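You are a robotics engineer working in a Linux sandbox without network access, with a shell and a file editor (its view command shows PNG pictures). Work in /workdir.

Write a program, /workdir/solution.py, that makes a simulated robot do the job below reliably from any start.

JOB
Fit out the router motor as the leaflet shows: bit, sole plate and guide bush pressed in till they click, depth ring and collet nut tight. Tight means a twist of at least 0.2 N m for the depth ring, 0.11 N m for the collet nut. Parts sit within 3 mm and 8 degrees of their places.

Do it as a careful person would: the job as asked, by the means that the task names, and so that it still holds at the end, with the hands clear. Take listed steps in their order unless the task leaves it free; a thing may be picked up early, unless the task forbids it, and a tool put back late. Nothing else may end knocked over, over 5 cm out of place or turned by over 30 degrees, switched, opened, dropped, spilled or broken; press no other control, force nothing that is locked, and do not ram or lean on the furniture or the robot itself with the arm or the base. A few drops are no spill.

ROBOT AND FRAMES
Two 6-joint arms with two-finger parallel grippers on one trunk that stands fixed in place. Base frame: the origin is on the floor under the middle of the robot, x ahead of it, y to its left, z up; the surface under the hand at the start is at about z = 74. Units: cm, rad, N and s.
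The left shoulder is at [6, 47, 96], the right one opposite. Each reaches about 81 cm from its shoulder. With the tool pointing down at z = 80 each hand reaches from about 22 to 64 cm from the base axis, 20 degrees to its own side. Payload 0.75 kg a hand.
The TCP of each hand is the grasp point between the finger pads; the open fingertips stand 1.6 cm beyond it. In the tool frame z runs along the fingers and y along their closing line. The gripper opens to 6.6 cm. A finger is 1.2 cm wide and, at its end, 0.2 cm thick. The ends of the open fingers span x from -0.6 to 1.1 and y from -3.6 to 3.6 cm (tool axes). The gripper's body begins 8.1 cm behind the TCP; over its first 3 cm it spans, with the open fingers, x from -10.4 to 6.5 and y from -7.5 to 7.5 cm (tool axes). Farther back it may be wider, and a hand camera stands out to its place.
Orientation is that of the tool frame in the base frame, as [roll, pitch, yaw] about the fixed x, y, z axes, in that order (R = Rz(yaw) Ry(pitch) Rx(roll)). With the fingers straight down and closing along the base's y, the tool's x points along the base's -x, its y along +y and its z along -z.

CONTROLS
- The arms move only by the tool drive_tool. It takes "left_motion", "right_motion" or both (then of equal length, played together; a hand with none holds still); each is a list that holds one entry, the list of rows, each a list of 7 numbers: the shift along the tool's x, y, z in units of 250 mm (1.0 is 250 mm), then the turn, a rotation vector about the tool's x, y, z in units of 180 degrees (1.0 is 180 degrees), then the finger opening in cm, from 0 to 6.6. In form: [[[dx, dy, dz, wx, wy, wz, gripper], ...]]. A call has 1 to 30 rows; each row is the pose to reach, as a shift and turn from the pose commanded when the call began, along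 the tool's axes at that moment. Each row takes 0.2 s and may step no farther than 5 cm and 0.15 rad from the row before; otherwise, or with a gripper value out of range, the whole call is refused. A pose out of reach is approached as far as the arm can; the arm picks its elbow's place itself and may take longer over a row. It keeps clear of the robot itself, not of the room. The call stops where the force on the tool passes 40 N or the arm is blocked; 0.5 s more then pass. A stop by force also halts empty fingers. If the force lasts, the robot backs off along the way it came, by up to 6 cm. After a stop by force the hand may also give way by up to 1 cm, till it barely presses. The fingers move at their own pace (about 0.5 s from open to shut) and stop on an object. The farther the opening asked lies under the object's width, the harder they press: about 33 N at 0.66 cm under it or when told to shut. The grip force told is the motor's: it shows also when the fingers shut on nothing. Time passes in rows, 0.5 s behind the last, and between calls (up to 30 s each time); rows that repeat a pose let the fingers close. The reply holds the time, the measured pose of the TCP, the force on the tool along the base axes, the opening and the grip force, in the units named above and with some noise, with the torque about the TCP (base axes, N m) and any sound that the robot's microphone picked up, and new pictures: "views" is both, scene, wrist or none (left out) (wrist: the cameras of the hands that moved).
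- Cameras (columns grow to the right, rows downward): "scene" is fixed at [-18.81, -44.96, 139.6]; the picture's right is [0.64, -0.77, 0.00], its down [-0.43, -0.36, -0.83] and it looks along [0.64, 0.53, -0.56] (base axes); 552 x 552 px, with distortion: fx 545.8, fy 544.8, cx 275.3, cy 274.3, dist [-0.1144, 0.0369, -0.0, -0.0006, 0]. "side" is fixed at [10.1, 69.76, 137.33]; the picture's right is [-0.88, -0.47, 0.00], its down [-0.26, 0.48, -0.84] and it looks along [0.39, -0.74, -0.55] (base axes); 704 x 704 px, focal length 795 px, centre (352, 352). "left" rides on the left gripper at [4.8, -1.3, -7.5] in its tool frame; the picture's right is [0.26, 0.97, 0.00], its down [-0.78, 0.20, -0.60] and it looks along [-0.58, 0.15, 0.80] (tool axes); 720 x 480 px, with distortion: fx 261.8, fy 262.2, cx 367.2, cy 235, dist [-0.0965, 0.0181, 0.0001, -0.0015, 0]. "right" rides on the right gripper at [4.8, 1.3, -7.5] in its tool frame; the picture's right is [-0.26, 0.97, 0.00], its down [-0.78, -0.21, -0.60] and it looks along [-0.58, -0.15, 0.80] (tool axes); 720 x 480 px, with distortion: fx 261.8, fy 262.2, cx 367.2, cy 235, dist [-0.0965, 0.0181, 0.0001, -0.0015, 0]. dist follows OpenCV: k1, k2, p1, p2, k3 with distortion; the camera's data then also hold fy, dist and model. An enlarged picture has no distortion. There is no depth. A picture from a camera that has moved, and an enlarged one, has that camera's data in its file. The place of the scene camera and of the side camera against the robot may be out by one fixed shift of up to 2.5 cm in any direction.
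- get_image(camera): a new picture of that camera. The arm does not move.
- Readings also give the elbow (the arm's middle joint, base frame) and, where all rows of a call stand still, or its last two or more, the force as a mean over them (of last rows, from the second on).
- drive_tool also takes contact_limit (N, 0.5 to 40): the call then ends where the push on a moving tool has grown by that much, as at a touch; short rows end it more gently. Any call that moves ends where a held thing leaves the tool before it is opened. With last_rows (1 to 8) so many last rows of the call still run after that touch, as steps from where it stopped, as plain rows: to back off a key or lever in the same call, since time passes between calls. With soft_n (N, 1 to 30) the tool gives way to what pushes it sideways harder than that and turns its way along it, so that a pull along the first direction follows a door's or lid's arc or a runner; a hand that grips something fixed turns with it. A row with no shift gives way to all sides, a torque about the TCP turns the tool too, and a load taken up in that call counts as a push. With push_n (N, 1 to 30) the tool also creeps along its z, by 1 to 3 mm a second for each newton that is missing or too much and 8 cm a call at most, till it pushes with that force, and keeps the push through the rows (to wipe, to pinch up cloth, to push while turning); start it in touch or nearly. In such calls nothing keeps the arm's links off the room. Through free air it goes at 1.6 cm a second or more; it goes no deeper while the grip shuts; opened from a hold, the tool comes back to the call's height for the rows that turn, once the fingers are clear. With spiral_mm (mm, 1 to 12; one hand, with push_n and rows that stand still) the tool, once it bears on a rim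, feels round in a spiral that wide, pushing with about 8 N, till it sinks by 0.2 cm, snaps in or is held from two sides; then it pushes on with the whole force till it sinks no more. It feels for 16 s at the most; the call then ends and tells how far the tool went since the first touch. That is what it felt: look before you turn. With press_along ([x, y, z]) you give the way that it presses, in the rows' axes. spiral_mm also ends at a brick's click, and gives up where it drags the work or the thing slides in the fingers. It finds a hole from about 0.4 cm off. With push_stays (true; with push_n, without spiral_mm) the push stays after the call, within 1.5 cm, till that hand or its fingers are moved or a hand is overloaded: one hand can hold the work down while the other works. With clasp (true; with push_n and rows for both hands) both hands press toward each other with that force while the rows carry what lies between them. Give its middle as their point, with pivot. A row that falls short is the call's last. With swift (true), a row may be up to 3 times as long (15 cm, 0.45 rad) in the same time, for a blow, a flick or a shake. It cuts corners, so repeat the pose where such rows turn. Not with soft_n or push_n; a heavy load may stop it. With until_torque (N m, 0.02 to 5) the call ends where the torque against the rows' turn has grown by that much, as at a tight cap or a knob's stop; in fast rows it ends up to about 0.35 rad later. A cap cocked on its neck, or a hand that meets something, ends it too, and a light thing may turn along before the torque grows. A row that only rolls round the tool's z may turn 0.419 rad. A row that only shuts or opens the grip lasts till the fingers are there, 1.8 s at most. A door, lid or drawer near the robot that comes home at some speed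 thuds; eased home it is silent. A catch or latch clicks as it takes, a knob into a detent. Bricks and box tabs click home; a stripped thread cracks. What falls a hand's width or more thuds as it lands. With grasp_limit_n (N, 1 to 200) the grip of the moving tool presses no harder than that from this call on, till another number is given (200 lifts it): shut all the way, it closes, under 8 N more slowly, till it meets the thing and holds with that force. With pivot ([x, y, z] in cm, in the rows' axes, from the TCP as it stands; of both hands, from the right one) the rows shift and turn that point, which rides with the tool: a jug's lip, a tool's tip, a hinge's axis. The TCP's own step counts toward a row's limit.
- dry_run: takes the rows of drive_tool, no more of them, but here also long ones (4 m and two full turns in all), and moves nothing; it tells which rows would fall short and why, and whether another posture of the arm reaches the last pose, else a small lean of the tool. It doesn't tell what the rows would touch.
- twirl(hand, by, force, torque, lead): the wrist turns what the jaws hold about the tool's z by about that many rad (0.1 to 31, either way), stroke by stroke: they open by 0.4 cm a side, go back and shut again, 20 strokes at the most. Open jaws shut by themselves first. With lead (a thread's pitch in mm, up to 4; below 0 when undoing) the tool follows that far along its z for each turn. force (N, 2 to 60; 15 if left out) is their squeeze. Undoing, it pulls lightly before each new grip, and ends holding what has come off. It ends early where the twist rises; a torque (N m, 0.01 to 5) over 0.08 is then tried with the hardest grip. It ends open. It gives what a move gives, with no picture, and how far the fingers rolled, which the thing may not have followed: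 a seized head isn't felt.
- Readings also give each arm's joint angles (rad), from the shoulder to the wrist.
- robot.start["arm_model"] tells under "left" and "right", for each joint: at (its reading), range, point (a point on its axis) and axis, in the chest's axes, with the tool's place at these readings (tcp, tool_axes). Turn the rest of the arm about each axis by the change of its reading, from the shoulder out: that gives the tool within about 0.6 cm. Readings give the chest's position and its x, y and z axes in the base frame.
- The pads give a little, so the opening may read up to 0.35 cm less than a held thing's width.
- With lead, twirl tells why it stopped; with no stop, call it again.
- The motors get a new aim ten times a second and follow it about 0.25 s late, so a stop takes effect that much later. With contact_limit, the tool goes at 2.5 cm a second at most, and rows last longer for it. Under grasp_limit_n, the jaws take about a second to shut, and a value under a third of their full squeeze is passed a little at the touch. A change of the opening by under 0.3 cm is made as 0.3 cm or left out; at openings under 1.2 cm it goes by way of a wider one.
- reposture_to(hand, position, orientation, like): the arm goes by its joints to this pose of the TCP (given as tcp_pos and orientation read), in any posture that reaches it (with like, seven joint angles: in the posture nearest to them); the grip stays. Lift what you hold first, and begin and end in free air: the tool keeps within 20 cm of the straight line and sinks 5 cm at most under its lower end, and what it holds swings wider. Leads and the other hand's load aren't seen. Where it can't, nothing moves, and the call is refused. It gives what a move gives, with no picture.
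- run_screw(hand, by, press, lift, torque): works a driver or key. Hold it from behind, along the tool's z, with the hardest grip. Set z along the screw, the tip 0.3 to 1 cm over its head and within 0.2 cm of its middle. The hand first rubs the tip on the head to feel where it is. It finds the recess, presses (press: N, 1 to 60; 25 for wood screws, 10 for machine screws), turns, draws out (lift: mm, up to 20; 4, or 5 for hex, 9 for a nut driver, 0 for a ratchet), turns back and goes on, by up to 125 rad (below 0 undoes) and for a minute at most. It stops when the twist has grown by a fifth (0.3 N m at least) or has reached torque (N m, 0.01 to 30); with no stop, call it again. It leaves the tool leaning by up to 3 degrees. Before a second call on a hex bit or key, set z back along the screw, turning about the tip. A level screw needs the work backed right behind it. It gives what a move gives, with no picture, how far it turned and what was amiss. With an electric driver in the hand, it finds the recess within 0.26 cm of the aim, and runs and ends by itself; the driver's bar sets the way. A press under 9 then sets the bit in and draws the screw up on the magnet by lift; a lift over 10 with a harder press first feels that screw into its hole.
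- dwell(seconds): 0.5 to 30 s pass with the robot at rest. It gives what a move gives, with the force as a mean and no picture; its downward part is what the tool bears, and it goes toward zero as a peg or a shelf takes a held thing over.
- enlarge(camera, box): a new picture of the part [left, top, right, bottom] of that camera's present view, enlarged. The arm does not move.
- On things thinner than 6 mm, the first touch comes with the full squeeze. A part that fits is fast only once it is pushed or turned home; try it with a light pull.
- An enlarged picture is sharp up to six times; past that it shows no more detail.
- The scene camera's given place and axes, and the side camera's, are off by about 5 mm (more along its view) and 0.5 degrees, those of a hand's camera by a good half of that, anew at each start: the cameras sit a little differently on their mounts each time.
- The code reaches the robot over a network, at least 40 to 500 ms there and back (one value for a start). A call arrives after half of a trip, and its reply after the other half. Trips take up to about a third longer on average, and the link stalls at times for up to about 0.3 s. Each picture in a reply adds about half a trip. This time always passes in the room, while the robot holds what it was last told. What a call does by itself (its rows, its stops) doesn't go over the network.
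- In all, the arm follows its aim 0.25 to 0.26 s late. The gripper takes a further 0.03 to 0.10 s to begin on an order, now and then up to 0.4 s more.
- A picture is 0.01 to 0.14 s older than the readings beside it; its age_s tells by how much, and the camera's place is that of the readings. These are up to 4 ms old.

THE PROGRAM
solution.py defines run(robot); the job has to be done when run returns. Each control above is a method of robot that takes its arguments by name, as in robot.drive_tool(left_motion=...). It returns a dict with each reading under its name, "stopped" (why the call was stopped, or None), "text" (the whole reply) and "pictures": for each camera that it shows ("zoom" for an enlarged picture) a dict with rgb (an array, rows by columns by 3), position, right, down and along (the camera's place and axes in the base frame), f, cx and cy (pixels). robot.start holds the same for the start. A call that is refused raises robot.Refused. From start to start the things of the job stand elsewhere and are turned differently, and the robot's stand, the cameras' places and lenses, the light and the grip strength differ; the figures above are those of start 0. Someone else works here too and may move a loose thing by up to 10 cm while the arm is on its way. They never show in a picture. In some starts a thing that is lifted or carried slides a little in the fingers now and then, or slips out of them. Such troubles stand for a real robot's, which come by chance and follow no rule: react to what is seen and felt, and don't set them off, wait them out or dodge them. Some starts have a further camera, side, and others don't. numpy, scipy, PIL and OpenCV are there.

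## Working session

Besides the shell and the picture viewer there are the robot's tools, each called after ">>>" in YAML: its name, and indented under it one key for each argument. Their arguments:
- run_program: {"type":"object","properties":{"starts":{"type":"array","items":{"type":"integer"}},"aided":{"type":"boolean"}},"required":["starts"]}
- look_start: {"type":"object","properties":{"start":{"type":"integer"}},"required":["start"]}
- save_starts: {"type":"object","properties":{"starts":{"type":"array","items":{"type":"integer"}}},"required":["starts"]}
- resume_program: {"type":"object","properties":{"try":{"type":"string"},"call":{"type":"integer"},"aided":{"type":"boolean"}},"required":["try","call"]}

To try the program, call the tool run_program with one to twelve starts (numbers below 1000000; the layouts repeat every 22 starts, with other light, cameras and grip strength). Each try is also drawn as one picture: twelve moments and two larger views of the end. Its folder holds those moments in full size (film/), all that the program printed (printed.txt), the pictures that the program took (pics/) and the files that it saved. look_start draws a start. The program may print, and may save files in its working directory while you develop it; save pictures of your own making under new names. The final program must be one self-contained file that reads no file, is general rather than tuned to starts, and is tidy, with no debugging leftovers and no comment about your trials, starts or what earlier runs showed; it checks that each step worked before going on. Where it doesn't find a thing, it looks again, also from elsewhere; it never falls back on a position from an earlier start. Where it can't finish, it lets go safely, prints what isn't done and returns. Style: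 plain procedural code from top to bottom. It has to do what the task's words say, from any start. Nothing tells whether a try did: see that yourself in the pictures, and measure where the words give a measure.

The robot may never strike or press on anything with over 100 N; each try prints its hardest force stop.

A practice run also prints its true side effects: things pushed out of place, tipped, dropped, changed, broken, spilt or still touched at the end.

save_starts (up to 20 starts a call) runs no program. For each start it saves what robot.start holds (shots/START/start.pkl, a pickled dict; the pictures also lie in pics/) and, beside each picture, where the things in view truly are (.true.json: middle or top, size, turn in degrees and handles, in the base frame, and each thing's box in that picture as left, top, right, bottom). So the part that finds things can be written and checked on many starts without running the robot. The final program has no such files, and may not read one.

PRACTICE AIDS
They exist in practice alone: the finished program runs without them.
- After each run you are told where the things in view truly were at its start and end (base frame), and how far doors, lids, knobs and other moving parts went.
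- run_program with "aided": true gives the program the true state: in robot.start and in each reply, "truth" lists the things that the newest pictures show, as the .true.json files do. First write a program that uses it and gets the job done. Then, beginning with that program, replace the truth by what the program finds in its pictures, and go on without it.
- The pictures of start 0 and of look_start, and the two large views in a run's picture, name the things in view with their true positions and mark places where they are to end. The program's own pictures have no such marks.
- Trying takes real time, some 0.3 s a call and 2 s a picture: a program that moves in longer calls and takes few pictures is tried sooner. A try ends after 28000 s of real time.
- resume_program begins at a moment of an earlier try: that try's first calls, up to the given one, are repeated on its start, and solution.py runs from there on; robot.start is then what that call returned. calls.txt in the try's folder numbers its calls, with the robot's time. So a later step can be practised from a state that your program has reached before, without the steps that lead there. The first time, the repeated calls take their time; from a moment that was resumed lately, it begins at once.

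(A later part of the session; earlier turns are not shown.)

```bash
cd /workdir; d=$(ls -d runs/* | tail -1); echo $d; cut -c1-200 $d/printed.txt | sed -n '1,60p;95,120p'
```

```text
runs/004_start0
 right cmd [ 30. -35. 107.] err [ 0.3   0.18 -0.15] [-0.09  0.52  0.09] F [3.1, 0.7, 1.0] [-0.03, 0.05, 0.02] None t 2.1 real 0.8
time: 2.1
left_tcp_pos: [28.66, 4.29, 104.14]
left_orientation: [3.131, -0.009, 3.142]
left_force: [0.6, -1.0, 0.8]
left_torque: [0.05, 0.04, 0.01]
left_opening: 6.6
left_grasp_force: 0.1
left_joint angles: [1.082, 0.469, 0.0, 0.963, 0.003, 1.721, 1.08]
left_elbow: [14.88, 30.31, 119.99]
right_tcp_pos: [30.3, -34.82, 106.85]
right_orientation: [-3.14, -0.009, -3.14]
right_force: [3.1, 0.7, 1.0]
right_torque: [-0.03, 0.05, 0.02]
right_opening: 6.6
right_grasp_force: 0.1
right_joint angles: [0.463, -0.281, 0.0, 1.841, 0.003, 1.592, 0.459]
right_elbow: [3.7, -48.21, 126.49]
right joints allow a turn about the tool's z of: [2.443, -3.491]
chest position: [0.0, 0.0, 96.01]
chest axes: [[1.0, 0.0, 0.0], [0.0, 1.0, 0.0], [0.0, 0.0, 1.0]]
{'stopped': None, 'time': 2.1, 'left_tcp_pos': [28.66, 4.29, 104.14], 'left_orientation': [3.131, -0.009, 3.142], 'left_force': [0.6, -1.0, 0.8], 'left_torque': [0.05, 0.04, 0.01], 'left_opening': 6.6
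 left cmd [ 42.   0. 100.] err [-5.47  1.61  1.98] [-0.09  0.11 -0.32] F [-1.8, 1.9, -1.1] [-0.07, -0.04, 0.0] None t 3.9 real 1.3
s0 left cmd [ 42.2   0.  100. ] err [-5.44  1.54  1.77] [-0.21  0.12 -0.32] F [0.5, -0.1, 0.9] [0.12, 0.09, -0.03] None t 4.8 real 0.3
s0 left cmd [ 42.4   0.  100. ] err [-5.47  1.7   1.61] [ 0.03  0.17 -0.32] F [0.1, -0.4, -0.1] [0.07, 0.1, -0.03] None t 5.6 real 0.3
s0 left cmd [ 42.6   0.  100. ] err [-5.6   1.75  1.59] [ 0.09  0.17 -0.32] F [0.5, -0.2, -0.7] [0.05, 0.06, -0.02] None t 6.4 real 0.5
s0 left cmd [ 42.8   0.  100. ] err [-5.79  1.76  1.56] [ 0.09  0.29 -0.32] F [-0.4, 0.1, -0.6] [0.1, 0.11, -0.01] None t 7.2 real 0.3
s0 left cmd [ 43.   0. 100.] err [-5.77  1.84  1.52] [ 0.09  0.17 -0.32] F [-0.3, -0.1, 0.4] [0.08, 0.08, -0.01] None t 8.1 real 0.3
s0 left cmd [ 43.2   0.  100. ] err [-5.83  1.83  1.5 ] [-0.09  0.11 -0.43] F [-1.0, -1.0, 0.1] [0.11, 0.1, 0.01] None t 8.8 real 0.3
s0 left cmd [ 43.   0. 100.] err [-5.63  1.84  1.48] [-0.09  0.11 -0.43] F [0.7, -1.1, 0.2] [-0.02, 0.04, -0.04] None t 9.7 real 0.3
s0 left cmd [ 42.8   0.  100. ] err [-5.43  1.84  1.48] [-0.09  0.11 -0.43] F [0.1, 0.6, 0.3] [-0.1, -0.06, 0.01] None t 10.5 real 0.3
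s0 left cmd [ 42.6   0.  100. ] err [-5.37  1.7   2.36] [-1.18 -0.68 -0.33] F [0.3, 0.1, 0.2] [-0.12, -0.03, -0.05] None t 11.3 real 0.3
s0 left cmd [ 42.4   0.  100. ] err [-5.33  1.77 -0.1 ] [ 1.41  1.09 -0.28] F [4.1, -5.9, 1.3] [0.09, 0.09, -0.04] None t 12.1 real 0.6
s0 left cmd [ 42.2   0.  100. ] err [-5.38  1.83 -0.07] [ 1.3   1.09 -0.28] F [4.5, -6.9, 1.6] [0.08, 0.1, 0.02] None t 12.9 real 0.3
s0 left cmd [ 42.   0. 100.] err [-5.35  1.77 -0.13] [ 1.41  1.09 -0.28] F [5.1, -7.7, 1.9] [0.11, 0.08, -0.02] None t 13.7 real 0.3
s0 left cmd [ 41.8   0.  100. ] err [-5.44  1.79 -0.02] [ 1.3   0.97 -0.27] F [4.2, -6.9, 2.1] [0.07, 0.08, -0.01] None t 14.5 real 0.3
s0 left cmd [ 41.6   0.  100. ] err [-5.38  1.81 -0.04] [ 1.35  1.08 -0.33] F [5.4, -7.5, 2.7] [0.06, 0.11, 0.0] None t 15.3 real 0.3
s0 left cmd [ 41.4   0.  100. ] err [-5.41  1.83 -0.02] [ 1.3   0.97 -0.27] F [5.3, -8.0, 3.0] [0.07, 0.06, -0.03] None t 16.1 real 0.3
s0 left cmd [ 41.2   0.  100. ] err [-5.43  1.75 -0.1 ] [ 1.41  0.97 -0.28] F [4.4, -8.8, 2.2] [0.09, 0.09, -0.02] None t 17.0 real 0.3
s0 left cmd [ 41.   0. 100.] err [-5.4   1.79 -0.02] [ 1.3   0.97 -0.27] F [5.1, -8.2, 2.3] [0.07, 0.04, 0.0] None t 17.8 real 0.6
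s0 left cmd [ 40.8   0.  100. ] err [-5.37  1.78  0.01] [ 1.3   0.97 -0.27] F [5.6, -7.6, 1.5] [0.05, 0.08, 0.0] None t 18.6 real 0.3
s0 left cmd [ 41.   0. 100.] err [-5.62  1.75  0.06] [ 1.3   0.91 -0.27] F [-0.4, 1.7, -1.8] [-0.07, -0.03, -0.02] None t 19.6 real 0.3
s0 left cmd [ 41.2   0.  100. ] err [-5.8   1.71  0.31] [ 1.01  0.8  -0.33] F [-1.5, 3.7, -2.5] [-0.09, -0.04, -0.02] None t 20.4 real 0.4
s0 left cmd [ 41.4   0.  100. ] err [-5.79  1.79  1.1 ] [ 0.44  0.28 -0.44] F [-3.9, 5.2, -2.6] [-0.08, -0.03, 0.03] None t 21.4 real 0.4
s0 left cmd [ 41.6   0.  100. ] err [-5.78  1.84  1.85] [-0.32 -0.11 -0.26] F [-5.1, 7.6, -3.9] [-0.07, -0.04, -0.02] None t 22.2 real 0.3
s0 left cmd [ 41.8   0.  100. ] err [-5.83  1.81  1.88] [-0.32 -0.11 -0.26] F [-4.4, 6.8, -2.9] [-0.1, -0.07, 0.01] None t 23.0 real 0.7
s0 left cmd [ 42.   0. 100.] err [-5.88  1.78  1.87] [-0.32 -0.11 -0.26] F [-4.6, 6.4, -3.0] [-0.11, -0.05, -0.04] None t 23.8 real 0.4
s1 left cmd [ 42.    0.2 100. ] err [-5.71  1.7   0.84] [ 0.61  0.51 -0.32] F [3.5, -5.5, 1.9] [0.08, 0.05, 0.0] None t 24.6 real 0.3
s1 left cmd [ 42.    0.4 100. ] err [-5.69  1.63 -0.01] [ 1.35  1.03 -0.28] F [4.9, -7.7, 1.5] [0.09, 0.06, 0.04] None t 25.4 real 0.3
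s1 left cmd [ 42.    0.6 100. ] err [-5.63  1.66  0.  ] [ 1.35  1.03 -0.28] F [5.1, -8.9, 2.5] [0.06, 0.09, -0.02] None t 26.2 real 0.3
s1 left cmd [ 42.    0.8 100. ] err [-5.63  1.68  0.08] [ 1.3   1.03 -0.27] F [5.4, -6.7, 1.9] [0.07, 0.1, 0.03] None t 27.1 real 0.3
s1 left cmd [ 42.   1. 100.] err [-5.61  1.65  0.02] [ 1.3   1.03 -0.39] F [4.8, -7.4, 2.5] [0.05, 0.06, -0.01] None t 27.9 real 0.3
s1 left cmd [ 42.    1.2 100. ] err [-5.66  1.67  0.04] [ 1.3   0.97 -0.33] F [4.6, -8.8, 3.0] [0.06, 0.06, -0.01] None t 28.7 real 0.7
s1 left cmd [ 42.   1. 100.] err [-5.6   1.85  0.71] [ 0.67  0.57 -0.32] F [-2.8, 4.1, -2.5] [-0.11, -0.07, 0.01] None t 29.5 real 0.3
s1 left cmd [ 42.    0.8 100. ] err [-5.57  1.97  1.77] [-0.09  0.   -0.26] F [-5.1, 6.8, -2.9] [-0.12, -0.02, -0.02] None t 30.3 real 0.3
s1 left cmd [ 42.    0.6 100. ] err [-5.54  2.02  1.92] [-0.26 -0.17 -0.32] F [-4.4, 5.6, -2.0] [-0.08, -0.04, -0.04] None t 31.2 real 0.3
s1 left cmd [ 42.    0.4 100. ] err [-5.5   2.06  1.93] [-0.26 -0.11 -0.32] F [-2.7, 6.1, -1.9] [-0.06, -0.01, 0.01] None t 32.1 real 0.6
s1 left cmd [ 42.    0.2 100. ] err [-5.55  2.06  1.92] [-0.26 -0.11 -0.32] F [-5.6, 7.2, -2.6] [-0.1, -0.05, 0.0] None t 32.9 real 0.3
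s1 left cmd [ 42.   0. 100.] err [-5.49  2.1   1.96] [-0.26 -0.11 -0.32] F [-4.4, 7.8, -2.2] [-0.08, -0.05, -0.02] None t 33.7 real 0.7
s1 left cmd [ 42.   -0.2 100. ] err [-5.51  2.06  1.91] [-0.26 -0.11 -0.32] F [-5.1, 6.1, -3.1] [-0.07, -0.05, -0.03] None t 34.5 real 0.3
s2 left cmd [ 42.  -0. 100.] err [-5.81  2.27  1.22] [ 0.32  0.29 -0.21] F [-4.4, 5.6, -2.6] [-0.06, -0.06, 0.01] None t 63.3 real 0.3
v left cmd [ 42.   0. 100.] err [-5.81  2.26  1.27] [ 0.32  0.17 -0.21] F [0.4, -0.1, -0.8] [0.05, 0.03, 0.0] None t 64.3 real 1.0
v left cmd [46. -2. 98.] err [-8.7   3.67  3.11] [-0.09  0.   -0.32] F [-2.7, 3.4, -1.5] [-0.11, -0.07, 0.0] None t 65.4 real 1.1
v left cmd [46. -2. 98.] err [-8.62  3.71  2.04] [ 0.83  0.54 -0.01] F [2.2, -2.7, 1.4] [0.08, 0.06, -0.03] None t 68.0 real 2.1
v left cmd [46. -2. 98.] err [-8.55  3.66  1.6 ] [1.03 0.78 0.31] F [3.4, -4.4, 1.3] [0.05, 0.05, 0.0] None t 70.7 real 1.8
v left cmd [46. -2. 98.] err [-8.58  3.77  2.7 ] [ 0.27  0.27 -0.28] F [-2.3, 3.6, -1.6] [-0.11, -0.04, 0.0] None t 76.8 real 3.0
v left cmd [ 46.   5. 100.] err [-8.52  3.65  2.48] [ 0.19  0.4  -0.04] F [-3.2, 2.7, -0.5] [-0.04, -0.08, 0.03] None t 79.6 real 1.9
v left cmd [ 40.  12. 100.] err [-8.31  3.67  2.03] [0.64 1.08 0.42] F [4.5, -3.9, 2.0] [0.03, 0.12, -0.02] None t 82.3 real 1.6
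v left cmd [34. -2. 95.] err [-8.73  4.09  3.11] [ 0.26 -0.12 -0.32] F [-1.6, 4.2, -1.6] [0.08, 0.06, 0.0] None t 85.2 real 1.9
v left cmd [34. -2. 84.] err [-8.54  3.63  3.63] [-0.61 -0.51 -0.27] F [-0.2, -1.3, 1.5] [0.13, 0.06, 0.02] None t 87.4 real 1.4
v left cmd [ 36. -14.  84.] err [-8.64  5.46  2.9 ] [ 0.32 -0.17 -0.32] F [-0.9, 3.7, 0.2] [-0.1, -0.03, -0.02] None t 89.5 real 1.7
v left cmd [ 36. -14.  95.] err [-8.78  5.62 -8.3 ] [ 1.01  0.05 -0.32] F [0.8, 0.1, -1.1] [-0.13, -0.05, 0.0] None t 90.5 real 1.1
v left cmd [33. 23. 95.] err [-8.93  5.37 -7.11] [ 0.02  0.4  -0.09] F [2.4, -3.3, -0.3] [0.07, 0.07, 0.0] None t 96.1 real 2.6
v left cmd [33. 23. 90.] err [-8.74  5.15 -6.47] [-1.26 -0.52  0.02] F [0.1, -0.6, 0.5] [0.05, 0.06, -0.03] None t 97.8 real 1.4
v left cmd [47. 30. 90.] err [-9.25  5.45 -6.84] [-1.12  0.   -0.21] F [-3.5, 0.9, 0.5] [-0.03, -0.07, 0.0] None t 100.7 real 1.7
v left cmd [47. 30. 82.] err [-8.59  5.14 -6.35] [-1.17 -0.8  -0.57] F [-1.3, 2.4, 14.5] [0.02, 0.31, -0.15] None t 102.7 real 1.4
v left cmd [ 47.  30. 100.] err [-9.26  5.59 -8.04] [-0.5   1.43  0.27] F [-0.1, 0.5, -2.8] [-0.03, -0.08, 0.01] None t 105.8 real 1.9
```

```bash
cd /workdir; cat > dev/cam.py <<'EOF'
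import numpy as np, cv2, pickle, json, glob
def K_of(p): return np.array([[p['f'],0,p['cx']],[0,p.get('fy',p['f']),p['cy']],[0,0,1.]])
def Rc_of(p):
    R=np.array([p['right'],p['down'],p['along']],float).T
    u,s,vt=np.linalg.svd(R); return u@vt
def ray(p,uv):
    uv=np.array(uv,float).reshape(-1,1,2)
    n=cv2.undistortPoints(uv,K_of(p),np.array(p.get('dist',np.zeros(5)),float)).reshape(-1,2)
    d=np.c_[n,np.ones(len(n))]@Rc_of(p).T
    return d/np.linalg.norm(d,axis=1)[:,None]
def proj(p,X):
    X=(np.array(X,float).reshape(-1,3)-p['position'])@Rc_of(p)
    return cv2.projectPoints(X,np.zeros(3),np.zeros(3),K_of(p),np.array(p.get('dist',np.zeros(5)),float))[0].reshape(-1,2)
def onz(p,uv,z):
    d=ray(p,uv); o=np.array(p['position']); return o+d*((z-o[2])/d[:,2])[:,None]
def tri(ps,uvs):
    A=np.zeros((3,3)); b=np.zeros(3)
    for p,uv in zip(ps,uvs):
        d=ray(p,uv)[0]; M=np.eye(3)-np.outer(d,d); A+=M; b+=M@np.array(p['position'])
    return np.linalg.solve(A,b)
def start(s): return pickle.load(open(f'/workdir/shots/{s}/start.pkl','rb'))
def truth(s):
    th={}
    for f in glob.glob(f'/workdir/shots/{s}/pics/*.true.json'):
        for t in json.load(open(f))['things']: th[t['name']]=t
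    return th
EOF
python3 -c "
import pickle,sys
sys.path.insert(0,'dev')
from cam import *
L=pickle.load(open('runs/004_start0/log.pkl','rb'))
print(L[1]['r']['text'][-700:])
print([k for k in L[1]['r']])
for s in range(22):
    d=start(s); th=truth(s)
    ps=[];uv=[]
    for c in ('scene','side','left','right'):
        if c not in d['pictures']: continue
        p=d['pictures'][c]; h=cv2.cvtColor(p['rgb'],cv2.COLOR_RGB2HSV)
        m=((h[...,0]>=7)&(h[...,0]<=16)&(h[...,1]>190)&(h[...,2]>130)).astype(np.uint8)
        m=cv2.morphologyEx(m,cv2.MORPH_OPEN,np.ones((5,5)))
        n,l,st,ce=cv2.connectedComponentsWithStats(m)
        if n<2: continue
        i=1+np.argmax(st[1:,4]); 
        if c in('scene','side'): ps.append(p); uv.append(ce[i])
    X=np.array([onz(p,u,81.5)[0] for p,u in zip(ps,uv)])
    X=[x[:2]+2.5*(x[:2]-p['position'][:2])/np.linalg.norm(x[:2]-p['position'][:2]) for x,p in zip(X,ps)]
    m=np.mean(X,0)
    print(s,len(d['pictures']),np.round(X,1).tolist(),'dL %.1f dR %.1f'%(np.hypot(m[0]-6,m[1]-47),np.hypot(m[0]-6,m[1]+47)), d['arm_model']['left']['point'][1], th.get('leaflet',{}).get('centre'))
"
```

```text
.6
left_grasp_force: 0.2
left_joint angles: [0.977, 0.911, 0.0, 0.237, 0.003, 1.993, 0.974]
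left_elbow: [21.29, 24.3, 109.7]
left hand out of reach, approached as far as the arm can: row 6 (row 6: the arm is stretched; short by 2.0 cm and 0.0 rad)
right_tcp_pos: [30.28, -34.86, 106.84]
right_orientation: [-3.138, -0.009, -3.138]
right_force: [3.3, 1.2, 2.2]
right_torque: [-0.03, 0.1, 0.04]
right_opening: 6.6
right_grasp_force: 0.1
right_joint angles: [0.463, -0.283, 0.0, 1.843, 0.002, 1.592, 0.459]
right_elbow: [3.62, -48.21, 126.5]
left joints allow a turn about the tool's z of: [4.014, -2.094]
chest position: [0.0, 0.0, 96.01]
chest axes: [[1.0, 0.0, 0.0], [0.0, 1.0, 0.0], [0.0, 0.0, 1.0]]
['stopped', 'text', 'time', 'left_tcp_pos', 'left_orientation', 'left_force', 'left_torque', 'left_opening', 'left_grasp_force', 'left_joint angles', 'left_elbow', 'left hand out of reach, approached as far as the arm can', 'right_tcp_pos', 'right_orientation', 'right_force', 'right_torque', 'right_opening', 'right_grasp_force', 'right_joint angles', 'right_elbow', "left joints allow a turn about the tool's z of", 'chest position', 'chest axes', 'pictures']
0 4 [[48.0, -0.8], [47.4, 1.8]] dL 62.5 dR 63.2 [6.0, 47.0, 0.0] [67.1, 4.9, 87.3]
1 4 [[45.0, 10.7], [45.9, 7.2]] dL 54.8 dR 68.5 [6.0, 47.0, 0.0] None
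2 4 [[48.4, -0.8], [48.0, 1.9]] dL 62.7 dR 63.6 [6.0, 47.0, 0.0] None
3 4 [[48.0, -3.9], [47.6, -3.1]] dL 65.6 dR 60.3 [6.0, 47.0, 0.0] [69.8, 3.7, 87.3]
4 4 [[44.0, -1.9], [44.2, 1.3]] dL 60.7 dR 60.3 [6.0, 47.0, 0.0] [61.2, 3.7, 87.3]
5 4 [[50.2, 5.4]] dL 60.7 dR 68.5 [6.0, 47.0, 0.0] None
6 4 [[48.4, -1.5], [44.1, -26.9]] dL 73.3 dR 51.9 [6.0, 47.0, 0.0] None
7 4 [[53.9, 9.4], [53.8, 7.6]] dL 61.4 dR 73.3 [6.0, 47.0, 0.0] [73.1, 17.5, 87.3]
8 4 [[42.8, 10.4], [43.5, 9.6]] dL 52.4 dR 68.0 [6.0, 47.0, 0.0] [63.0, 12.8, 87.3]
9 4 [[42.6, -2.5], [43.4, -3.4]] dL 62.2 dR 57.5 [6.0, 47.0, 0.0] [61.1, -7.8, 87.3]
10 4 [[53.7, 3.8], [53.1, 3.4]] dL 64.3 dR 69.3 [6.0, 47.0, 0.0] [71.7, -5.3, 87.3]
11 4 [[47.8, -2.5], [48.3, 0.3]] dL 63.9 dR 62.2 [6.0, 47.0, 0.0] [68.3, 3.5, 87.3]
12 4 [[58.3, 1.1], [58.7, 4.7]] dL 68.6 dR 72.4 [6.0, 47.0, 0.0] [75.6, 12.1, 87.3]
13 4 [[52.3, 3.7], [52.9, 5.9]] dL 62.8 dR 69.7 [6.0, 47.0, 0.0] None
14 4 [[46.1, 4.1]] dL 58.7 dR 64.9 [6.0, 47.0, 0.0] None
15 4 [[40.6, 10.9], [42.1, 11.2]] dL 50.5 dR 68.0 [6.0, 47.0, 0.0] [63.5, 8.5, 87.3]
16 4 [[47.6, -0.1], [47.5, -0.2]] dL 62.9 dR 62.6 [6.0, 47.0, 0.0] None
17 4 [[48.3, -0.7], [48.5, -26.4]] dL 73.9 dR 54.0 [6.0, 47.0, 0.0] [65.9, -2.9, 87.3]
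18 4 [[49.0, 5.9], [49.3, 3.8]] dL 60.3 dR 67.5 [6.0, 47.0, 0.0] [68.0, 1.4, 87.3]
19 4 [[48.0, -2.2], [47.1, -4.9]] dL 65.4 dR 60.1 [6.0, 47.0, 0.0] None
20 4 [[53.4, -0.7], [54.3, 0.7]] dL 67.1 dR 67.0 [6.0, 47.0, 0.0] [71.6, 6.1, 87.3]
21 4 [[51.9, -4.1], [51.6, -4.6]] dL 68.8 dR 62.6 [6.0, 47.0, 0.0] None
```

>>> save_starts:
  starts: [22,23,44,1012,5007,77777]

```text
shots/22: start.pkl, pics/000_scene.true.json, pics/000_right.true.json, pics/000_left.true.json, pics/000_side.true.json
shots/23: start.pkl, pics/000_scene.true.json, pics/000_right.true.json, pics/000_left.true.json, pics/000_side.true.json
shots/44: start.pkl, pics/000_scene.true.json, pics/000_right.true.json, pics/000_left.true.json, pics/000_side.true.json
shots/1012: start.pkl, pics/000_scene.true.json, pics/000_right.true.json, pics/000_left.true.json, pics/000_side.true.json
shots/5007: start.pkl, pics/000_scene.true.json, pics/000_right.true.json, pics/000_left.true.json, pics/000_side.true.json
shots/77777: start.pkl, pics/000_scene.true.json, pics/000_right.true.json, pics/000_left.true.json, pics/000_side.true.json
```

```bash
cd /workdir; python3 -c "
import pickle,sys
sys.path.insert(0,'dev')
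from cam import *
np.set_printoptions(suppress=True)
for s in (0,22,44,1012,1,23,5007,13,77777,7):
    d=start(s); th=truth(s)
    print(s,s%22,list(d['pictures']),d['left_tcp_pos'],d['pictures']['scene']['position'],d['pictures']['scene']['f'],d['pictures']['left']['f'],d['pictures']['left']['rgb'].shape,th['router base']['centre'],th['router base']['yaw'],th['depth ring']['centre'])
for s in range(22):
    d=start(s)
    p=d['pictures']['left']
    from scipy.spatial.transform import Rotation as Rot
    R=Rot.from_euler('xyz',d['left_orientation']).as_matrix()
    print(s,p['f'],p['cx'],p['cy'],p['rgb'].shape,(R.T@(p['position']-d['left_tcp_pos'])).round(2),(R.T@p['along']).round(3),d['pictures']['scene']['rgb'].shape,d['pictures']['scene']['f'])
"
cat > dev/kin.py <<'EOF'
import numpy as np
from scipy.spatial.transform import Rotation as Rot
def rot(v): return Rot.from_rotvec(v).as_matrix()
def rotvec(R): return Rot.from_matrix(R).as_rotvec()
J6=[0,1,3,4,5,6]
class Kin:
    def __init__(s,start,h):
        m=start['arm_model'][h]; c=np.array(start['chest position'],float)
        s.q0=np.array(m['at'])[J6]; s.rng=np.array(m['range'])[J6]
        s.pt=np.array(m['point'])[J6]+c; a=np.array(m['axis'],float)[J6]; s.ax=a/np.linalg.norm(a,axis=1)[:,None]
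        s.p0=np.array(m['tcp'])+c; u,_,vt=np.linalg.svd(np.array(m['tool_axes']).T); s.R0=u@vt
    def fk(s,q,jac=False):
        R=np.eye(3); t=np.zeros(3); P=[];A=[]
        for i in range(6):
            P.append(R@s.pt[i]+t); A.append(R@s.ax[i])
            Ri=rot(s.ax[i]*(q[i]-s.q0[i])); t=t+R@(s.pt[i]-Ri@s.pt[i]); R=R@Ri
        p=R@s.p0+t; Rt=R@s.R0
        if not jac: return p,Rt
        P=np.array(P);A=np.array(A)
        return p,Rt,np.vstack([np.cross(A,p-P).T,A.T]),P,A
    def ik(s,p,R,q):
        q=np.array(q,float)
        for _ in range(30):
            pp,RR,J,_,_=s.fk(q,True); e=np.r_[p-pp,rotvec(R@RR.T)]
            dq=np.linalg.solve(J.T@J+1e-9*np.eye(6),J.T@e); q+=dq*min(1,0.3/max(1e-9,np.abs(dq).max()))
            if np.abs(dq).max()<1e-8: break
        return q
EOF
python3 -c "
import sys; sys.path.insert(0,'dev')
from cam import *; from kin import *
np.set_printoptions(suppress=True,precision=3)
for h in ('left','right'):
  for s in (0,5):
    k=Kin(start(s),h); p,R,J,P,A=k.fk(np.zeros(6),True); print(h,p,R.round(3).tolist()); print(np.c_[P,A])
"
```

```text
0 0 ['scene', 'right', 'left', 'side'] [28.69, 4.31, 104.14] [-18.81 -44.96 139.6 ] 545.8 261.8 (480, 720, 3) [31.2, 23.5, 78.8] 74.0 [32.5, -0.5, 74.7]
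22 0 ['scene', 'right', 'left', 'side'] [28.42, 5.89, 104.16] [-22.29 -42.94 137.31] 540.3 261.8 (480, 720, 3) [31.2, 23.5, 78.8] 74.0 [32.5, -0.5, 74.7]
44 0 ['scene', 'right', 'left', 'side'] [28.4, 6.08, 104.19] [-16.98 -40.74 145.76] 538.8 261.8 (480, 720, 3) [31.2, 23.6, 78.8] 74.0 [32.5, -0.5, 74.7]
1012 0 ['scene', 'right', 'left', 'side'] [34.6, 7.83, 104.18] [-10.07 -32.42 157.54] 569.8 261.8 (480, 720, 3) [31.2, 23.5, 78.8] 74.0 [32.5, -0.5, 74.7]
1 1 ['scene', 'right', 'left', 'side'] [27.82, 21.85, 112.65] [ -3.94  75.93 138.88] 480.8 261.8 (480, 720, 3) [38.8, 28.1, 78.8] 55.0 [41.6, -8.2, 74.7]
23 1 ['scene', 'right', 'left', 'side'] [28.99, 20.31, 113.73] [ 65.83 -29.11 162.  ] 529.8 261.8 (480, 720, 3) [38.8, 28.1, 78.8] 55.0 [41.6, -8.2, 74.7]
5007 13 ['scene', 'right', 'left', 'side'] [32.44, 14.37, 104.28] [ 27.53 -59.55 148.28] 570.4 261.8 (480, 720, 3) [43.4, 20.1, 78.8] -21.0 [55.2, 36.1, 74.7]
13 13 ['scene', 'right', 'left', 'side'] [35.79, 21.71, 104.4] [  6.51 -73.92 179.3 ] 654.3 261.8 (480, 720, 3) [43.4, 20.1, 78.8] -21.0 [55.2, 36.1, 74.7]
77777 7 ['scene', 'right', 'left', 'side'] [31.17, 16.85, 106.6] [  5.43 103.88 161.5 ] 654.3 261.8 (480, 720, 3) [46.1, 21.6, 78.8] 108.0 [56.2, 27.1, 74.7]
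7 7 ['scene', 'right', 'left', 'side'] [33.26, 12.23, 104.31] [ 31.2   76.25 148.38] 529.6 261.8 (480, 720, 3) [46.1, 21.6, 78.8] 108.0 [56.2, 27.1, 74.7]
0 261.8 367.2 235.0 (480, 720, 3) [ 4.87 -1.25 -7.4 ] [-0.577  0.153  0.802] (552, 552, 3) 545.8
1 261.8 367.2 235.0 (480, 720, 3) [ 4.82 -1.26 -7.4 ] [-0.577  0.154  0.802] (552, 552, 3) 480.8
2 261.8 367.2 235.0 (480, 720, 3) [ 4.83 -1.26 -7.41] [-0.576  0.151  0.803] (552, 552, 3) 539.1
3 261.8 367.2 235.0 (480, 720, 3) [ 4.8  -1.26 -7.42] [-0.576  0.152  0.803] (552, 552, 3) 518.7
4 261.8 367.2 235.0 (480, 720, 3) [ 4.81 -1.26 -7.4 ] [-0.577  0.154  0.802] (552, 552, 3) 577.3
5 261.8 367.2 235.0 (480, 720, 3) [ 4.79 -1.29 -7.4 ] [-0.576  0.154  0.803] (552, 552, 3) 518.4
6 261.8 367.2 235.0 (480, 720, 3) [ 4.81 -1.28 -7.42] [-0.577  0.154  0.802] (552, 552, 3) 486.8
7 261.8 367.2 235.0 (480, 720, 3) [ 4.81 -1.24 -7.38] [-0.576  0.152  0.803] (552, 552, 3) 529.6
8 261.8 367.2 235.0 (480, 720, 3) [ 4.84 -1.26 -7.43] [-0.576  0.153  0.803] (552, 552, 3) 654.3
9 261.8 367.2 235.0 (480, 720, 3) [ 4.82 -1.27 -7.43] [-0.577  0.153  0.803] (552, 552, 3) 541.0
10 261.8 367.2 235.0 (480, 720, 3) [ 4.83 -1.27 -7.4 ] [-0.577  0.152  0.802] (552, 552, 3) 546.3
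11 261.8 367.2 235.0 (480, 720, 3) [ 4.77 -1.26 -7.39] [-0.575  0.151  0.804] (552, 552, 3) 557.1
12 261.8 367.2 235.0 (480, 720, 3) [ 4.83 -1.21 -7.42] [-0.576  0.152  0.803] (552, 552, 3) 560.2
13 261.8 367.2 235.0 (480, 720, 3) [ 4.84 -1.26 -7.41] [-0.576  0.152  0.803] (552, 552, 3) 654.3
14 261.8 367.2 235.0 (480, 720, 3) [ 4.83 -1.32 -7.38] [-0.577  0.153  0.802] (552, 552, 3) 541.5
15 261.8 367.2 235.0 (480, 720, 3) [ 4.84 -1.29 -7.38] [-0.578  0.151  0.802] (552, 552, 3) 522.8
16 261.8 367.2 235.0 (480, 720, 3) [ 4.84 -1.3  -7.42] [-0.578  0.153  0.802] (552, 552, 3) 646.1
17 261.8 367.2 235.0 (480, 720, 3) [ 4.78 -1.27 -7.41] [-0.577  0.154  0.802] (552, 552, 3) 654.3
18 261.8 367.2 235.0 (480, 720, 3) [ 4.77 -1.25 -7.4 ] [-0.576  0.151  0.803] (552, 552, 3) 554.6
19 261.8 367.2 235.0 (480, 720, 3) [ 4.86 -1.28 -7.43] [-0.577  0.155  0.802] (552, 552, 3) 654.3
20 261.8 367.2 235.0 (480, 720, 3) [ 4.83 -1.29 -7.41] [-0.577  0.153  0.802] (552, 552, 3) 465.5
21 261.8 367.2 235.0 (480, 720, 3) [ 4.82 -1.27 -7.4 ] [-0.577  0.153  0.803] (552, 552, 3) 478.8
left [ 11.915  47.004 175.985] [[1.0, 0.001, -0.001], [-0.001, 1.0, 0.0], [0.001, -0.0, 1.0]]
[[  6.     47.     91.2     0.      0.     -1.   ]
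 [  6.     47.     96.01    0.      1.      0.   ]
 [ 11.953  46.997 126.005   0.      1.      0.   ]
 [ 11.941  46.995 146.01    0.      0.     -1.   ]
 [ 11.939  46.998 156.003   0.      1.     -0.   ]
 [ 11.926  47.    166.484   0.     -0.     -1.   ]]
left [ 11.94   46.993 175.981] [[1.0, 0.001, -0.001], [-0.001, 1.0, -0.0], [0.001, 0.0, 1.0]]
[[  5.99   47.     91.2     0.      0.     -1.   ]
 [  5.99   47.     96.     -0.      1.      0.   ]
 [ 11.942  47.004 126.003  -0.      1.      0.   ]
 [ 11.946  47.003 146.004   0.      0.     -1.   ]
 [ 11.943  47.    156.009  -0.      1.      0.   ]
 [ 11.947  47.    166.48    0.      0.     -1.   ]]
right [ 11.956 -46.995 175.989] [[1.0, -0.001, -0.001], [0.001, 1.0, 0.0], [0.001, -0.0, 1.0]]
[[  6.    -47.     91.21    0.      0.      1.   ]
 [  6.    -47.     96.01    0.      1.      0.   ]
 [ 11.953 -47.003 126.014   0.      1.      0.   ]
 [ 11.964 -47.003 146.021   0.     -0.      1.   ]
 [ 11.959 -47.005 156.018   0.      1.     -0.   ]
 [ 11.962 -47.    166.489   0.      0.      1.   ]]
right [ 11.937 -47.001 175.963] [[1.0, -0.001, -0.001], [0.001, 1.0, 0.0], [0.001, -0.0, 1.0]]
[[  5.99  -47.     91.19    0.      0.      1.   ]
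 [  5.99  -47.     96.     -0.      1.      0.   ]
 [ 11.946 -47.002 125.994  -0.      1.     -0.   ]
 [ 11.944 -47.003 145.997   0.     -0.      1.   ]
 [ 11.944 -47.003 155.992  -0.      1.     -0.   ]
 [ 11.943 -47.005 166.472   0.      0.      1.   ]]
```

```bash
cd /workdir; cat > dev/base.py <<'EOF'
import numpy as np, cv2, pickle, time
from scipy.spatial.transform import Rotation as Rot
np.set_printoptions(suppress=True,precision=3,linewidth=200)
LOG=[]
def rot(v): return Rot.from_rotvec(v).as_matrix()
def rotvec(R): return Rot.from_matrix(R).as_rotvec()
def Rz(a): c,s=np.cos(a),np.sin(a); return np.array([[c,-s,0],[s,c,0],[0,0,1.]])
def Ry(a): c,s=np.cos(a),np.sin(a); return np.array([[c,0,s],[0,1.,0],[-s,0,c]])
def Rx(a): c,s=np.cos(a),np.sin(a); return np.array([[1.,0,0],[0,c,-s],[0,s,c]])
D=np.pi/180
def R_of(r,h): return Rot.from_euler('xyz', r[h+'_orientation']).as_matrix()
SH={'left':np.array([6,47,96.]),'right':np.array([6,-47,96.])}
SG={'left':np.array([-1,1,1,-1,1,-1.]),'right':np.ones(6)}
def fk(h,q,full=False):
    R=np.eye(3); p=SH[h].copy(); P=[];A=[]
    for i,(f,a,t) in enumerate([(Rz,2,(0,0,0)),(Ry,1,(5.955,0,30)),(Ry,1,(0,0,20)),(Rz,2,(0,0,10)),(Ry,1,(0,0,10)),(Rz,2,(0,0,9.98))]):
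        P.append(p); A.append(R[:,a]); R=R@f(q[i]); p=p+R@np.array(t,float)
    if full:
        P=np.array(P);A=np.array(A); return p,R,np.vstack([np.cross(A,p-P).T,A.T]),P,A
    return p,R
def ik(h,p,R,like):
    w=p-19.98*R[:,2]-SH[h]; q1=np.arctan2(w[1],w[0]); r=np.hypot(w[0],w[1]); d=np.linalg.norm(w)
    a=np.hypot(5.955,30); off=np.arctan2(5.955,30); c=(d*d-a*a-900)/(60*a)
    if abs(c)>1: return None
    e=np.arccos(c); q2=np.arctan2(r,w[2])-np.arctan2(30*np.sin(e),a+30*np.cos(e))-off; q3=e+off
    M=(Rz(q1)@Ry(q2+q3)).T@R
    q5=np.arccos(np.clip(M[2,2],-1,1)); q4=np.arctan2(M[1,2],M[0,2]); q6=np.arctan2(M[2,1],-M[2,0])
    best=None
    for s in ((q4,q5,q6),(q4+np.pi,-q5,q6+np.pi)):
        q=np.array([q1,q2,q3,*s]); q=like+(q-like+np.pi)%(2*np.pi)-np.pi
        if best is None or np.abs(q-like).sum()<np.abs(best-like).sum(): best=q
    return best
def q_of(r,h):
    q=np.array(r[h+'_joint angles'])[[0,1,3,4,5,6]]*SG[h]; return q
def tool(yaw,tilt,flip=False):
    R=Rz(yaw)@Ry(-tilt)@np.diag([-1.,1,-1])
    return R@Rz(np.pi) if flip else R
class Arm:
    def __init__(s,robot,h):
        s.robot=robot; s.h=h; s.r=robot.start; s.p=np.array(robot.start[h+'_tcp_pos']); s.R=R_of(robot.start,h); s.g=6.6
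    def post(s,p,R,like=None):
        p=np.array(p,float)
        q=ik(s.h,p,R,q_of(s.r,s.h) if like is None else like)*SG[s.h]
        r=s.robot.reposture_to(hand=s.h,position=[float(x) for x in p],orientation=[float(x) for x in Rot.from_matrix(R).as_euler('xyz')],like=[float(x) for x in np.insert(q,2,0)])
        s.p=p;s.R=R;s.r=r; LOG.append(dict(h=s.h,p=p,R=R,r=r,tag='post')); s.show('post'); return r
    def show(s,tag):
        r=s.r; e=np.array(r[s.h+'_tcp_pos'])-s.p; ew=np.degrees(rotvec(R_of(r,s.h)@s.R.T))
        print(tag,s.h,'cmd',s.p.round(2),'err',e.round(2),ew.round(2),'F',r[s.h+'_force'],r[s.h+'_torque'],r['stopped'],'t',r['time'],[ (k,v) for k,v in r.items() if 'reach' in k or 'sound' in k])
    def go(s,p,R=None,g=None,views='none',step=2.5,hold=0,tag='',quiet=False,**kw):
        p=np.array(p,float); R=s.R if R is None else R
        if g is not None: s.g=g
        d=s.R.T@(p-s.p); w=rotvec(s.R.T@R)
        n=int(max(1,np.ceil(np.linalg.norm(d)/step*1.5),np.ceil(np.linalg.norm(w)/0.14*1.5)))
        n=min(n,30-hold)
        t=np.arange(1,n+1)/n; t=t*t*(3-2*t)
        rows=[list(d*k/25)+list(w*k/np.pi)+[s.g] for k in list(t)+[1]*hold]
        r=s.robot.drive_tool(**{s.h+'_motion':[[[float(x) for x in row] for row in rows]]},views=views,**kw)
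        s.p=p; s.R=R; s.r=r
        if not quiet: s.show(tag)
        LOG.append(dict(h=s.h,p=p,R=R,r=r,tag=tag))
        return r
EOF
cat > dev/exp2.py <<'EOF'
def run(robot):
    L=Arm(robot,'left'); Rr=Arm(robot,'right')
    Rr.post([32,-25,104],tool(0,0))
    L.post([38,10,98],tool(-45*D,45*D))
    q0=ik('left',L.p,L.R,q_of(L.r,'left')); print(q0,q_of(L.r,'left'))
    for j in range(6):
        st=0.003 if j<3 else 0.005
        for k in list(range(1,11))+list(range(9,-11,-1))+list(range(-9,11))+[0]:
            q=q0.copy(); q[j]+=st*k
            L.go(*fk('left',q),tag='j%d'%j,quiet=True); LOG[-1]['q']=q
    pickle.dump(LOG,open('log.pkl','wb'))
    L.post([36,8,100],tool(0,0))
    Rr.post([36,-12,106],tool(90*D,80*D))
    for a,g in ((0,6.6),(90,6.6),(90,3),(90,0),(45,0),(0,0)):
        L.go(L.p,tool(a*D,0),g=g,hold=4)
        robot.get_image(camera='right'); robot.get_image(camera='left')
        robot.enlarge(camera='scene',box=[100,40,380,320])
EOF
cat dev/base.py dev/exp2.py > solution.py
```

```text
(no output)
```

>>> run_program:
  starts: [0]

```text
start 0: the program ran to its end; ended at 280 s after 334 calls; force stops 0; side effects: none; picture: runs/006_start0/film.png
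truly, at the start (base frame, cm): collet middle [40.4, -30.8, 75.3], turned -179.0 degrees; router base middle [31.2, 23.5, 78.8], turned 74.0 degrees; chip shield middle [47.0, -24.8, 76.9], turned -3.0 degrees; depth ring middle [32.5, -0.5, 74.7], turned 117.0 degrees; collet nut middle [33.2, -14.2, 75.1], turned -5.0 degrees; template bit middle [47.2, -19.7, 77.6], turned -93.0 degrees; sole plate middle [47.4, 30.1, 75.8], turned -51.0 degrees; guide bush middle [31.4, -26.1, 74.7], turned -121.0 degrees; collet block middle [47.2, -19.7, 74.9], turned -93.0 degrees; leaflet middle [67.1, 4.9, 87.3], turned -96.0 degrees; sole rest middle [47.4, 30.1, 74.7], turned -51.0 degrees
truly, at the end (base frame, cm): collet middle [40.4, -30.8, 75.3], turned -179.0 degrees; router base middle [31.2, 23.5, 78.8], turned 74.0 degrees; chip shield middle [47.0, -24.8, 76.9], turned -3.0 degrees; depth ring middle [32.5, -0.5, 74.7], turned 117.0 degrees; collet nut middle [33.2, -14.2, 75.1], turned -5.0 degrees; template bit middle [47.2, -19.7, 77.6], turned -93.0 degrees; sole plate middle [47.4, 30.1, 75.8], turned -51.0 degrees; guide bush middle [31.4, -26.1, 74.7], turned -121.0 degrees; collet block middle [47.2, -19.7, 74.9], turned -93.0 degrees; leaflet middle [67.1, 4.9, 87.3], turned -96.0 degrees; sole rest middle [47.4, 30.1, 74.7], turned -51.0 degrees
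post right cmd [ 32. -25. 104.] err [ 0.33  0.03 -0.95] [-1.18  1.32 -0.02] F [3.3, 1.5, 0.5] [-0.07, 0.06, 0.04] None t 1.0 []
post left cmd [38. 10. 98.] err [-0.09 -0.1  -1.75] [1.78 1.57 0.13] F [2.3, -3.4, -1.1] [0.1, 0.09, 0.04] None t 3.5 []
[-0.887  0.069  1.965  0.221  0.333 -0.282] [-0.89   0.106  1.96   0.222  0.346 -0.286]
post left cmd [ 36.   8. 100.] err [ 0.    0.19 -0.74] [ 0.72  0.69 -0.03] F [-3.3, 4.5, -1.4] [-0.02, -0.06, -0.01] None t 256.8 []
post right cmd [ 36. -12. 106.] err [ 0.07  0.09 -0.09] [-0.29 -0.49 -0.06] F [0.9, 0.4, 0.8] [-0.02, 0.02, -0.1] None t 260.5 []
 left cmd [ 36.   8. 100.] err [ 0.    0.14 -0.71] [ 0.72  0.69 -0.03] F [-1.6, 2.2, -0.9] [-0.03, 0.0, 0.01] None t 262.1 []
 left cmd [ 36.   8. 100.] err [-0.02  0.1  -0.74] [ 0.69  0.72 -0.18] F [-0.7, 1.0, 0.2] [0.0, -0.04, 0.01] None t 267.4 []
 left cmd [ 36.   8. 100.] err [-0.02  0.08 -0.74] [ 0.69  0.72 -0.18] F [-1.3, 1.1, -0.8] [-0.05, -0.02, 0.0] None t 269.7 []
 left cmd [ 36.   8. 100.] err [-0.03  0.07 -0.74] [ 0.69  0.72 -0.29] F [-1.4, 0.5, 0.0] [-0.07, -0.03, -0.04] None t 272.0 []
 left cmd [ 36.   8. 100.] err [-0.02  0.05 -0.74] [0.71 0.71 0.18] F [-1.2, 1.7, -1.1] [-0.02, -0.04, 0.0] None t 275.6 []
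 left cmd [ 36.   8. 100.] err [-0.01  0.06 -0.72] [0.72 0.69 0.32] F [-1.9, 1.3, -0.8] [-0.02, -0.01, 0.02] None t 279.3 []
```

```bash
cd /workdir; d=$(ls -d runs/* | tail -1); echo $d; cut -c1-200 $d/printed.txt; ls $d/pics | grep png | tr '\n' ' '; python3 -c "import matplotlib; print(matplotlib.__version__)"
```

```text
runs/006_start0
post right cmd [ 32. -25. 104.] err [ 0.33  0.03 -0.95] [-1.18  1.32 -0.02] F [3.3, 1.5, 0.5] [-0.07, 0.06, 0.04] None t 1.0 []
post left cmd [38. 10. 98.] err [-0.09 -0.1  -1.75] [1.78 1.57 0.13] F [2.3, -3.4, -1.1] [0.1, 0.09, 0.04] None t 3.5 []
[-0.887  0.069  1.965  0.221  0.333 -0.282] [-0.89   0.106  1.96   0.222  0.346 -0.286]
post left cmd [ 36.   8. 100.] err [ 0.    0.19 -0.74] [ 0.72  0.69 -0.03] F [-3.3, 4.5, -1.4] [-0.02, -0.06, -0.01] None t 256.8 []
post right cmd [ 36. -12. 106.] err [ 0.07  0.09 -0.09] [-0.29 -0.49 -0.06] F [0.9, 0.4, 0.8] [-0.02, 0.02, -0.1] None t 260.5 []
 left cmd [ 36.   8. 100.] err [ 0.    0.14 -0.71] [ 0.72  0.69 -0.03] F [-1.6, 2.2, -0.9] [-0.03, 0.0, 0.01] None t 262.1 []
 left cmd [ 36.   8. 100.] err [-0.02  0.1  -0.74] [ 0.69  0.72 -0.18] F [-0.7, 1.0, 0.2] [0.0, -0.04, 0.01] None t 267.4 []
 left cmd [ 36.   8. 100.] err [-0.02  0.08 -0.74] [ 0.69  0.72 -0.18] F [-1.3, 1.1, -0.8] [-0.05, -0.02, 0.0] None t 269.7 []
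 left cmd [ 36.   8. 100.] err [-0.03  0.07 -0.74] [ 0.69  0.72 -0.29] F [-1.4, 0.5, 0.0] [-0.07, -0.03, -0.04] None t 272.0 []
 left cmd [ 36.   8. 100.] err [-0.02  0.05 -0.74] [0.71 0.71 0.18] F [-1.2, 1.7, -1.1] [-0.02, -0.04, 0.0] None t 275.6 []
 left cmd [ 36.   8. 100.] err [-0.01  0.06 -0.72] [0.72 0.69 0.32] F [-1.9, 1.3, -0.8] [-0.02, -0.01, 0.02] None t 279.3 []
000_left.png 000_right.png 000_scene.png 000_side.png 348_right.png 349_left.png 350_zoom.png 352_right.png 353_left.png 354_zoom.png 356_right.png 357_left.png 358_zoom.png 360_right.png 361_left.png 362_zoom.png 365_right.png 366_left.png 367_zoom.png 369_right.png 370_left.png 371_zoom.png Traceback (most recent call last):
  File "<string>", line 1, in <module>
    import matplotlib; print(matplotlib.__version__)
    ^^^^^^^^^^^^^^^^^
ModuleNotFoundError: No module named 'matplotlib'
```

```bash
cd /workdir; cat > dev/plot.py <<'EOF'
import numpy as np, cv2
COL=[(200,0,0),(0,0,220),(0,150,0),(0,140,220),(160,0,160),(120,120,0),(0,0,0)]
def plot(series,title='',w=420,h=300,line=True):
    im=np.full((h,w,3),255,np.uint8)
    X=np.concatenate([np.asarray(s[0],float) for s in series]);Y=np.concatenate([np.asarray(s[1],float) for s in series])
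    x0,x1,y0,y1=X.min(),X.max()+1e-12,Y.min(),Y.max()+1e-12
    f=lambda x,y:(int(50+(x-x0)/(x1-x0)*(w-60)),int(h-25-(y-y0)/(y1-y0)*(h-45)))
    for k in range(5):
        y=y0+(y1-y0)*k/4; cv2.line(im,f(x0,y),f(x1,y),(225,225,225)); cv2.putText(im,'%.3g'%y,(0,f(x0,y)[1]),0,0.35,(0,0,0))
        x=x0+(x1-x0)*k/4; cv2.line(im,f(x,y0),f(x,y1),(225,225,225)); cv2.putText(im,'%.3g'%x,(f(x,y0)[0]-15,h-8),0,0.35,(0,0,0))
    for i,s in enumerate(series):
        P=[f(a,b) for a,b in zip(s[0],s[1])]
        for a,b in zip(P,P[1:]):
            if line: cv2.line(im,a,b,COL[i%7],1,cv2.LINE_AA)
        for a in P: cv2.circle(im,a,2,COL[i%7],-1)
    cv2.putText(im,title,(55,13),0,0.45,(0,0,0)); return im
def grid(ims,n):
    h=max(i.shape[0] for i in ims); w=max(i.shape[1] for i in ims)
    ims=[cv2.copyMakeBorder(i,0,h-i.shape[0],0,w-i.shape[1],cv2.BORDER_CONSTANT) for i in ims]
    while len(ims)%n: ims.append(ims[0]*0)
    return np.vstack([np.hstack(ims[i:i+n]) for i in range(0,len(ims),n)])
EOF
python3 -c "
import sys; sys.path.insert(0,'dev')
from base import *; from plot import *
L=pickle.load(open('runs/006_start0/log.pkl','rb'))
ims=[];im2=[]
for j in range(6):
    E=[e for e in L if e['tag']=='j%d'%j]
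    qc=np.array([e['q'] for e in E]); q=np.array([ik('left',np.array(e['r']['left_tcp_pos']),R_of(e['r'],'left'),e['q']) for e in E]); qr=np.array([q_of(e['r'],'left') for e in E])
    tau=np.array([ (fk('left',qq,True)[2]*np.array([.01,.01,.01,1,1,1])[:,None]).T@np.r_[e['r']['left_force'],e['r']['left_torque']] for qq,e in zip(q,E)])
    c=qc[-1,j]
    ims.append(plot([(qc[:,j]-c,q[:,j]-c),(qc[:,j]-c,qr[:,j]-c)],'j%d q vs cmd'%j))
    im2.append(plot([(qc[:,j]-q[:,j],tau[:,j])],'j%d tau vs cmd-q'%j))
    print(j,(q-qr).mean(0),(q-qr).std(0), np.ptp(q,axis=0))
cv2.imwrite('tmp/p.png',grid(ims[:3]+im2[:3]+ims[3:]+im2[3:],3))
d='runs/006_start0/pics/'
cv2.imwrite('tmp/g.png',grid([cv2.imread(d+n+'.png') for n in ('348_right','352_right','360_right','357_left','361_left','354_zoom')],3))
"
```

```text
0 [ 0.    -0.     0.001  0.001 -0.    -0.001] [0.001 0.001 0.001 0.003 0.001 0.004] [0.057 0.013 0.009 0.027 0.01  0.031]
1 [-0.    -0.     0.    -0.    -0.001 -0.001] [0.001 0.001 0.001 0.003 0.001 0.004] [0.005 0.031 0.004 0.035 0.008 0.039]
2 [ 0.    -0.     0.001  0.001 -0.001 -0.001] [0.001 0.001 0.001 0.003 0.001 0.004] [0.003 0.011 0.047 0.044 0.011 0.045]
3 [ 0.    -0.     0.     0.001 -0.001 -0.002] [0.001 0.001 0.001 0.003 0.001 0.003] [0.003 0.004 0.007 0.123 0.009 0.04 ]
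4 [ 0.     0.     0.     0.001 -0.001 -0.001] [0.001 0.001 0.001 0.003 0.001 0.004] [0.004 0.002 0.007 0.042 0.095 0.046]
5 [ 0.     0.    -0.     0.001 -0.    -0.002] [0.001 0.    0.001 0.002 0.001 0.003] [0.003 0.002 0.004 0.04  0.011 0.112]
```

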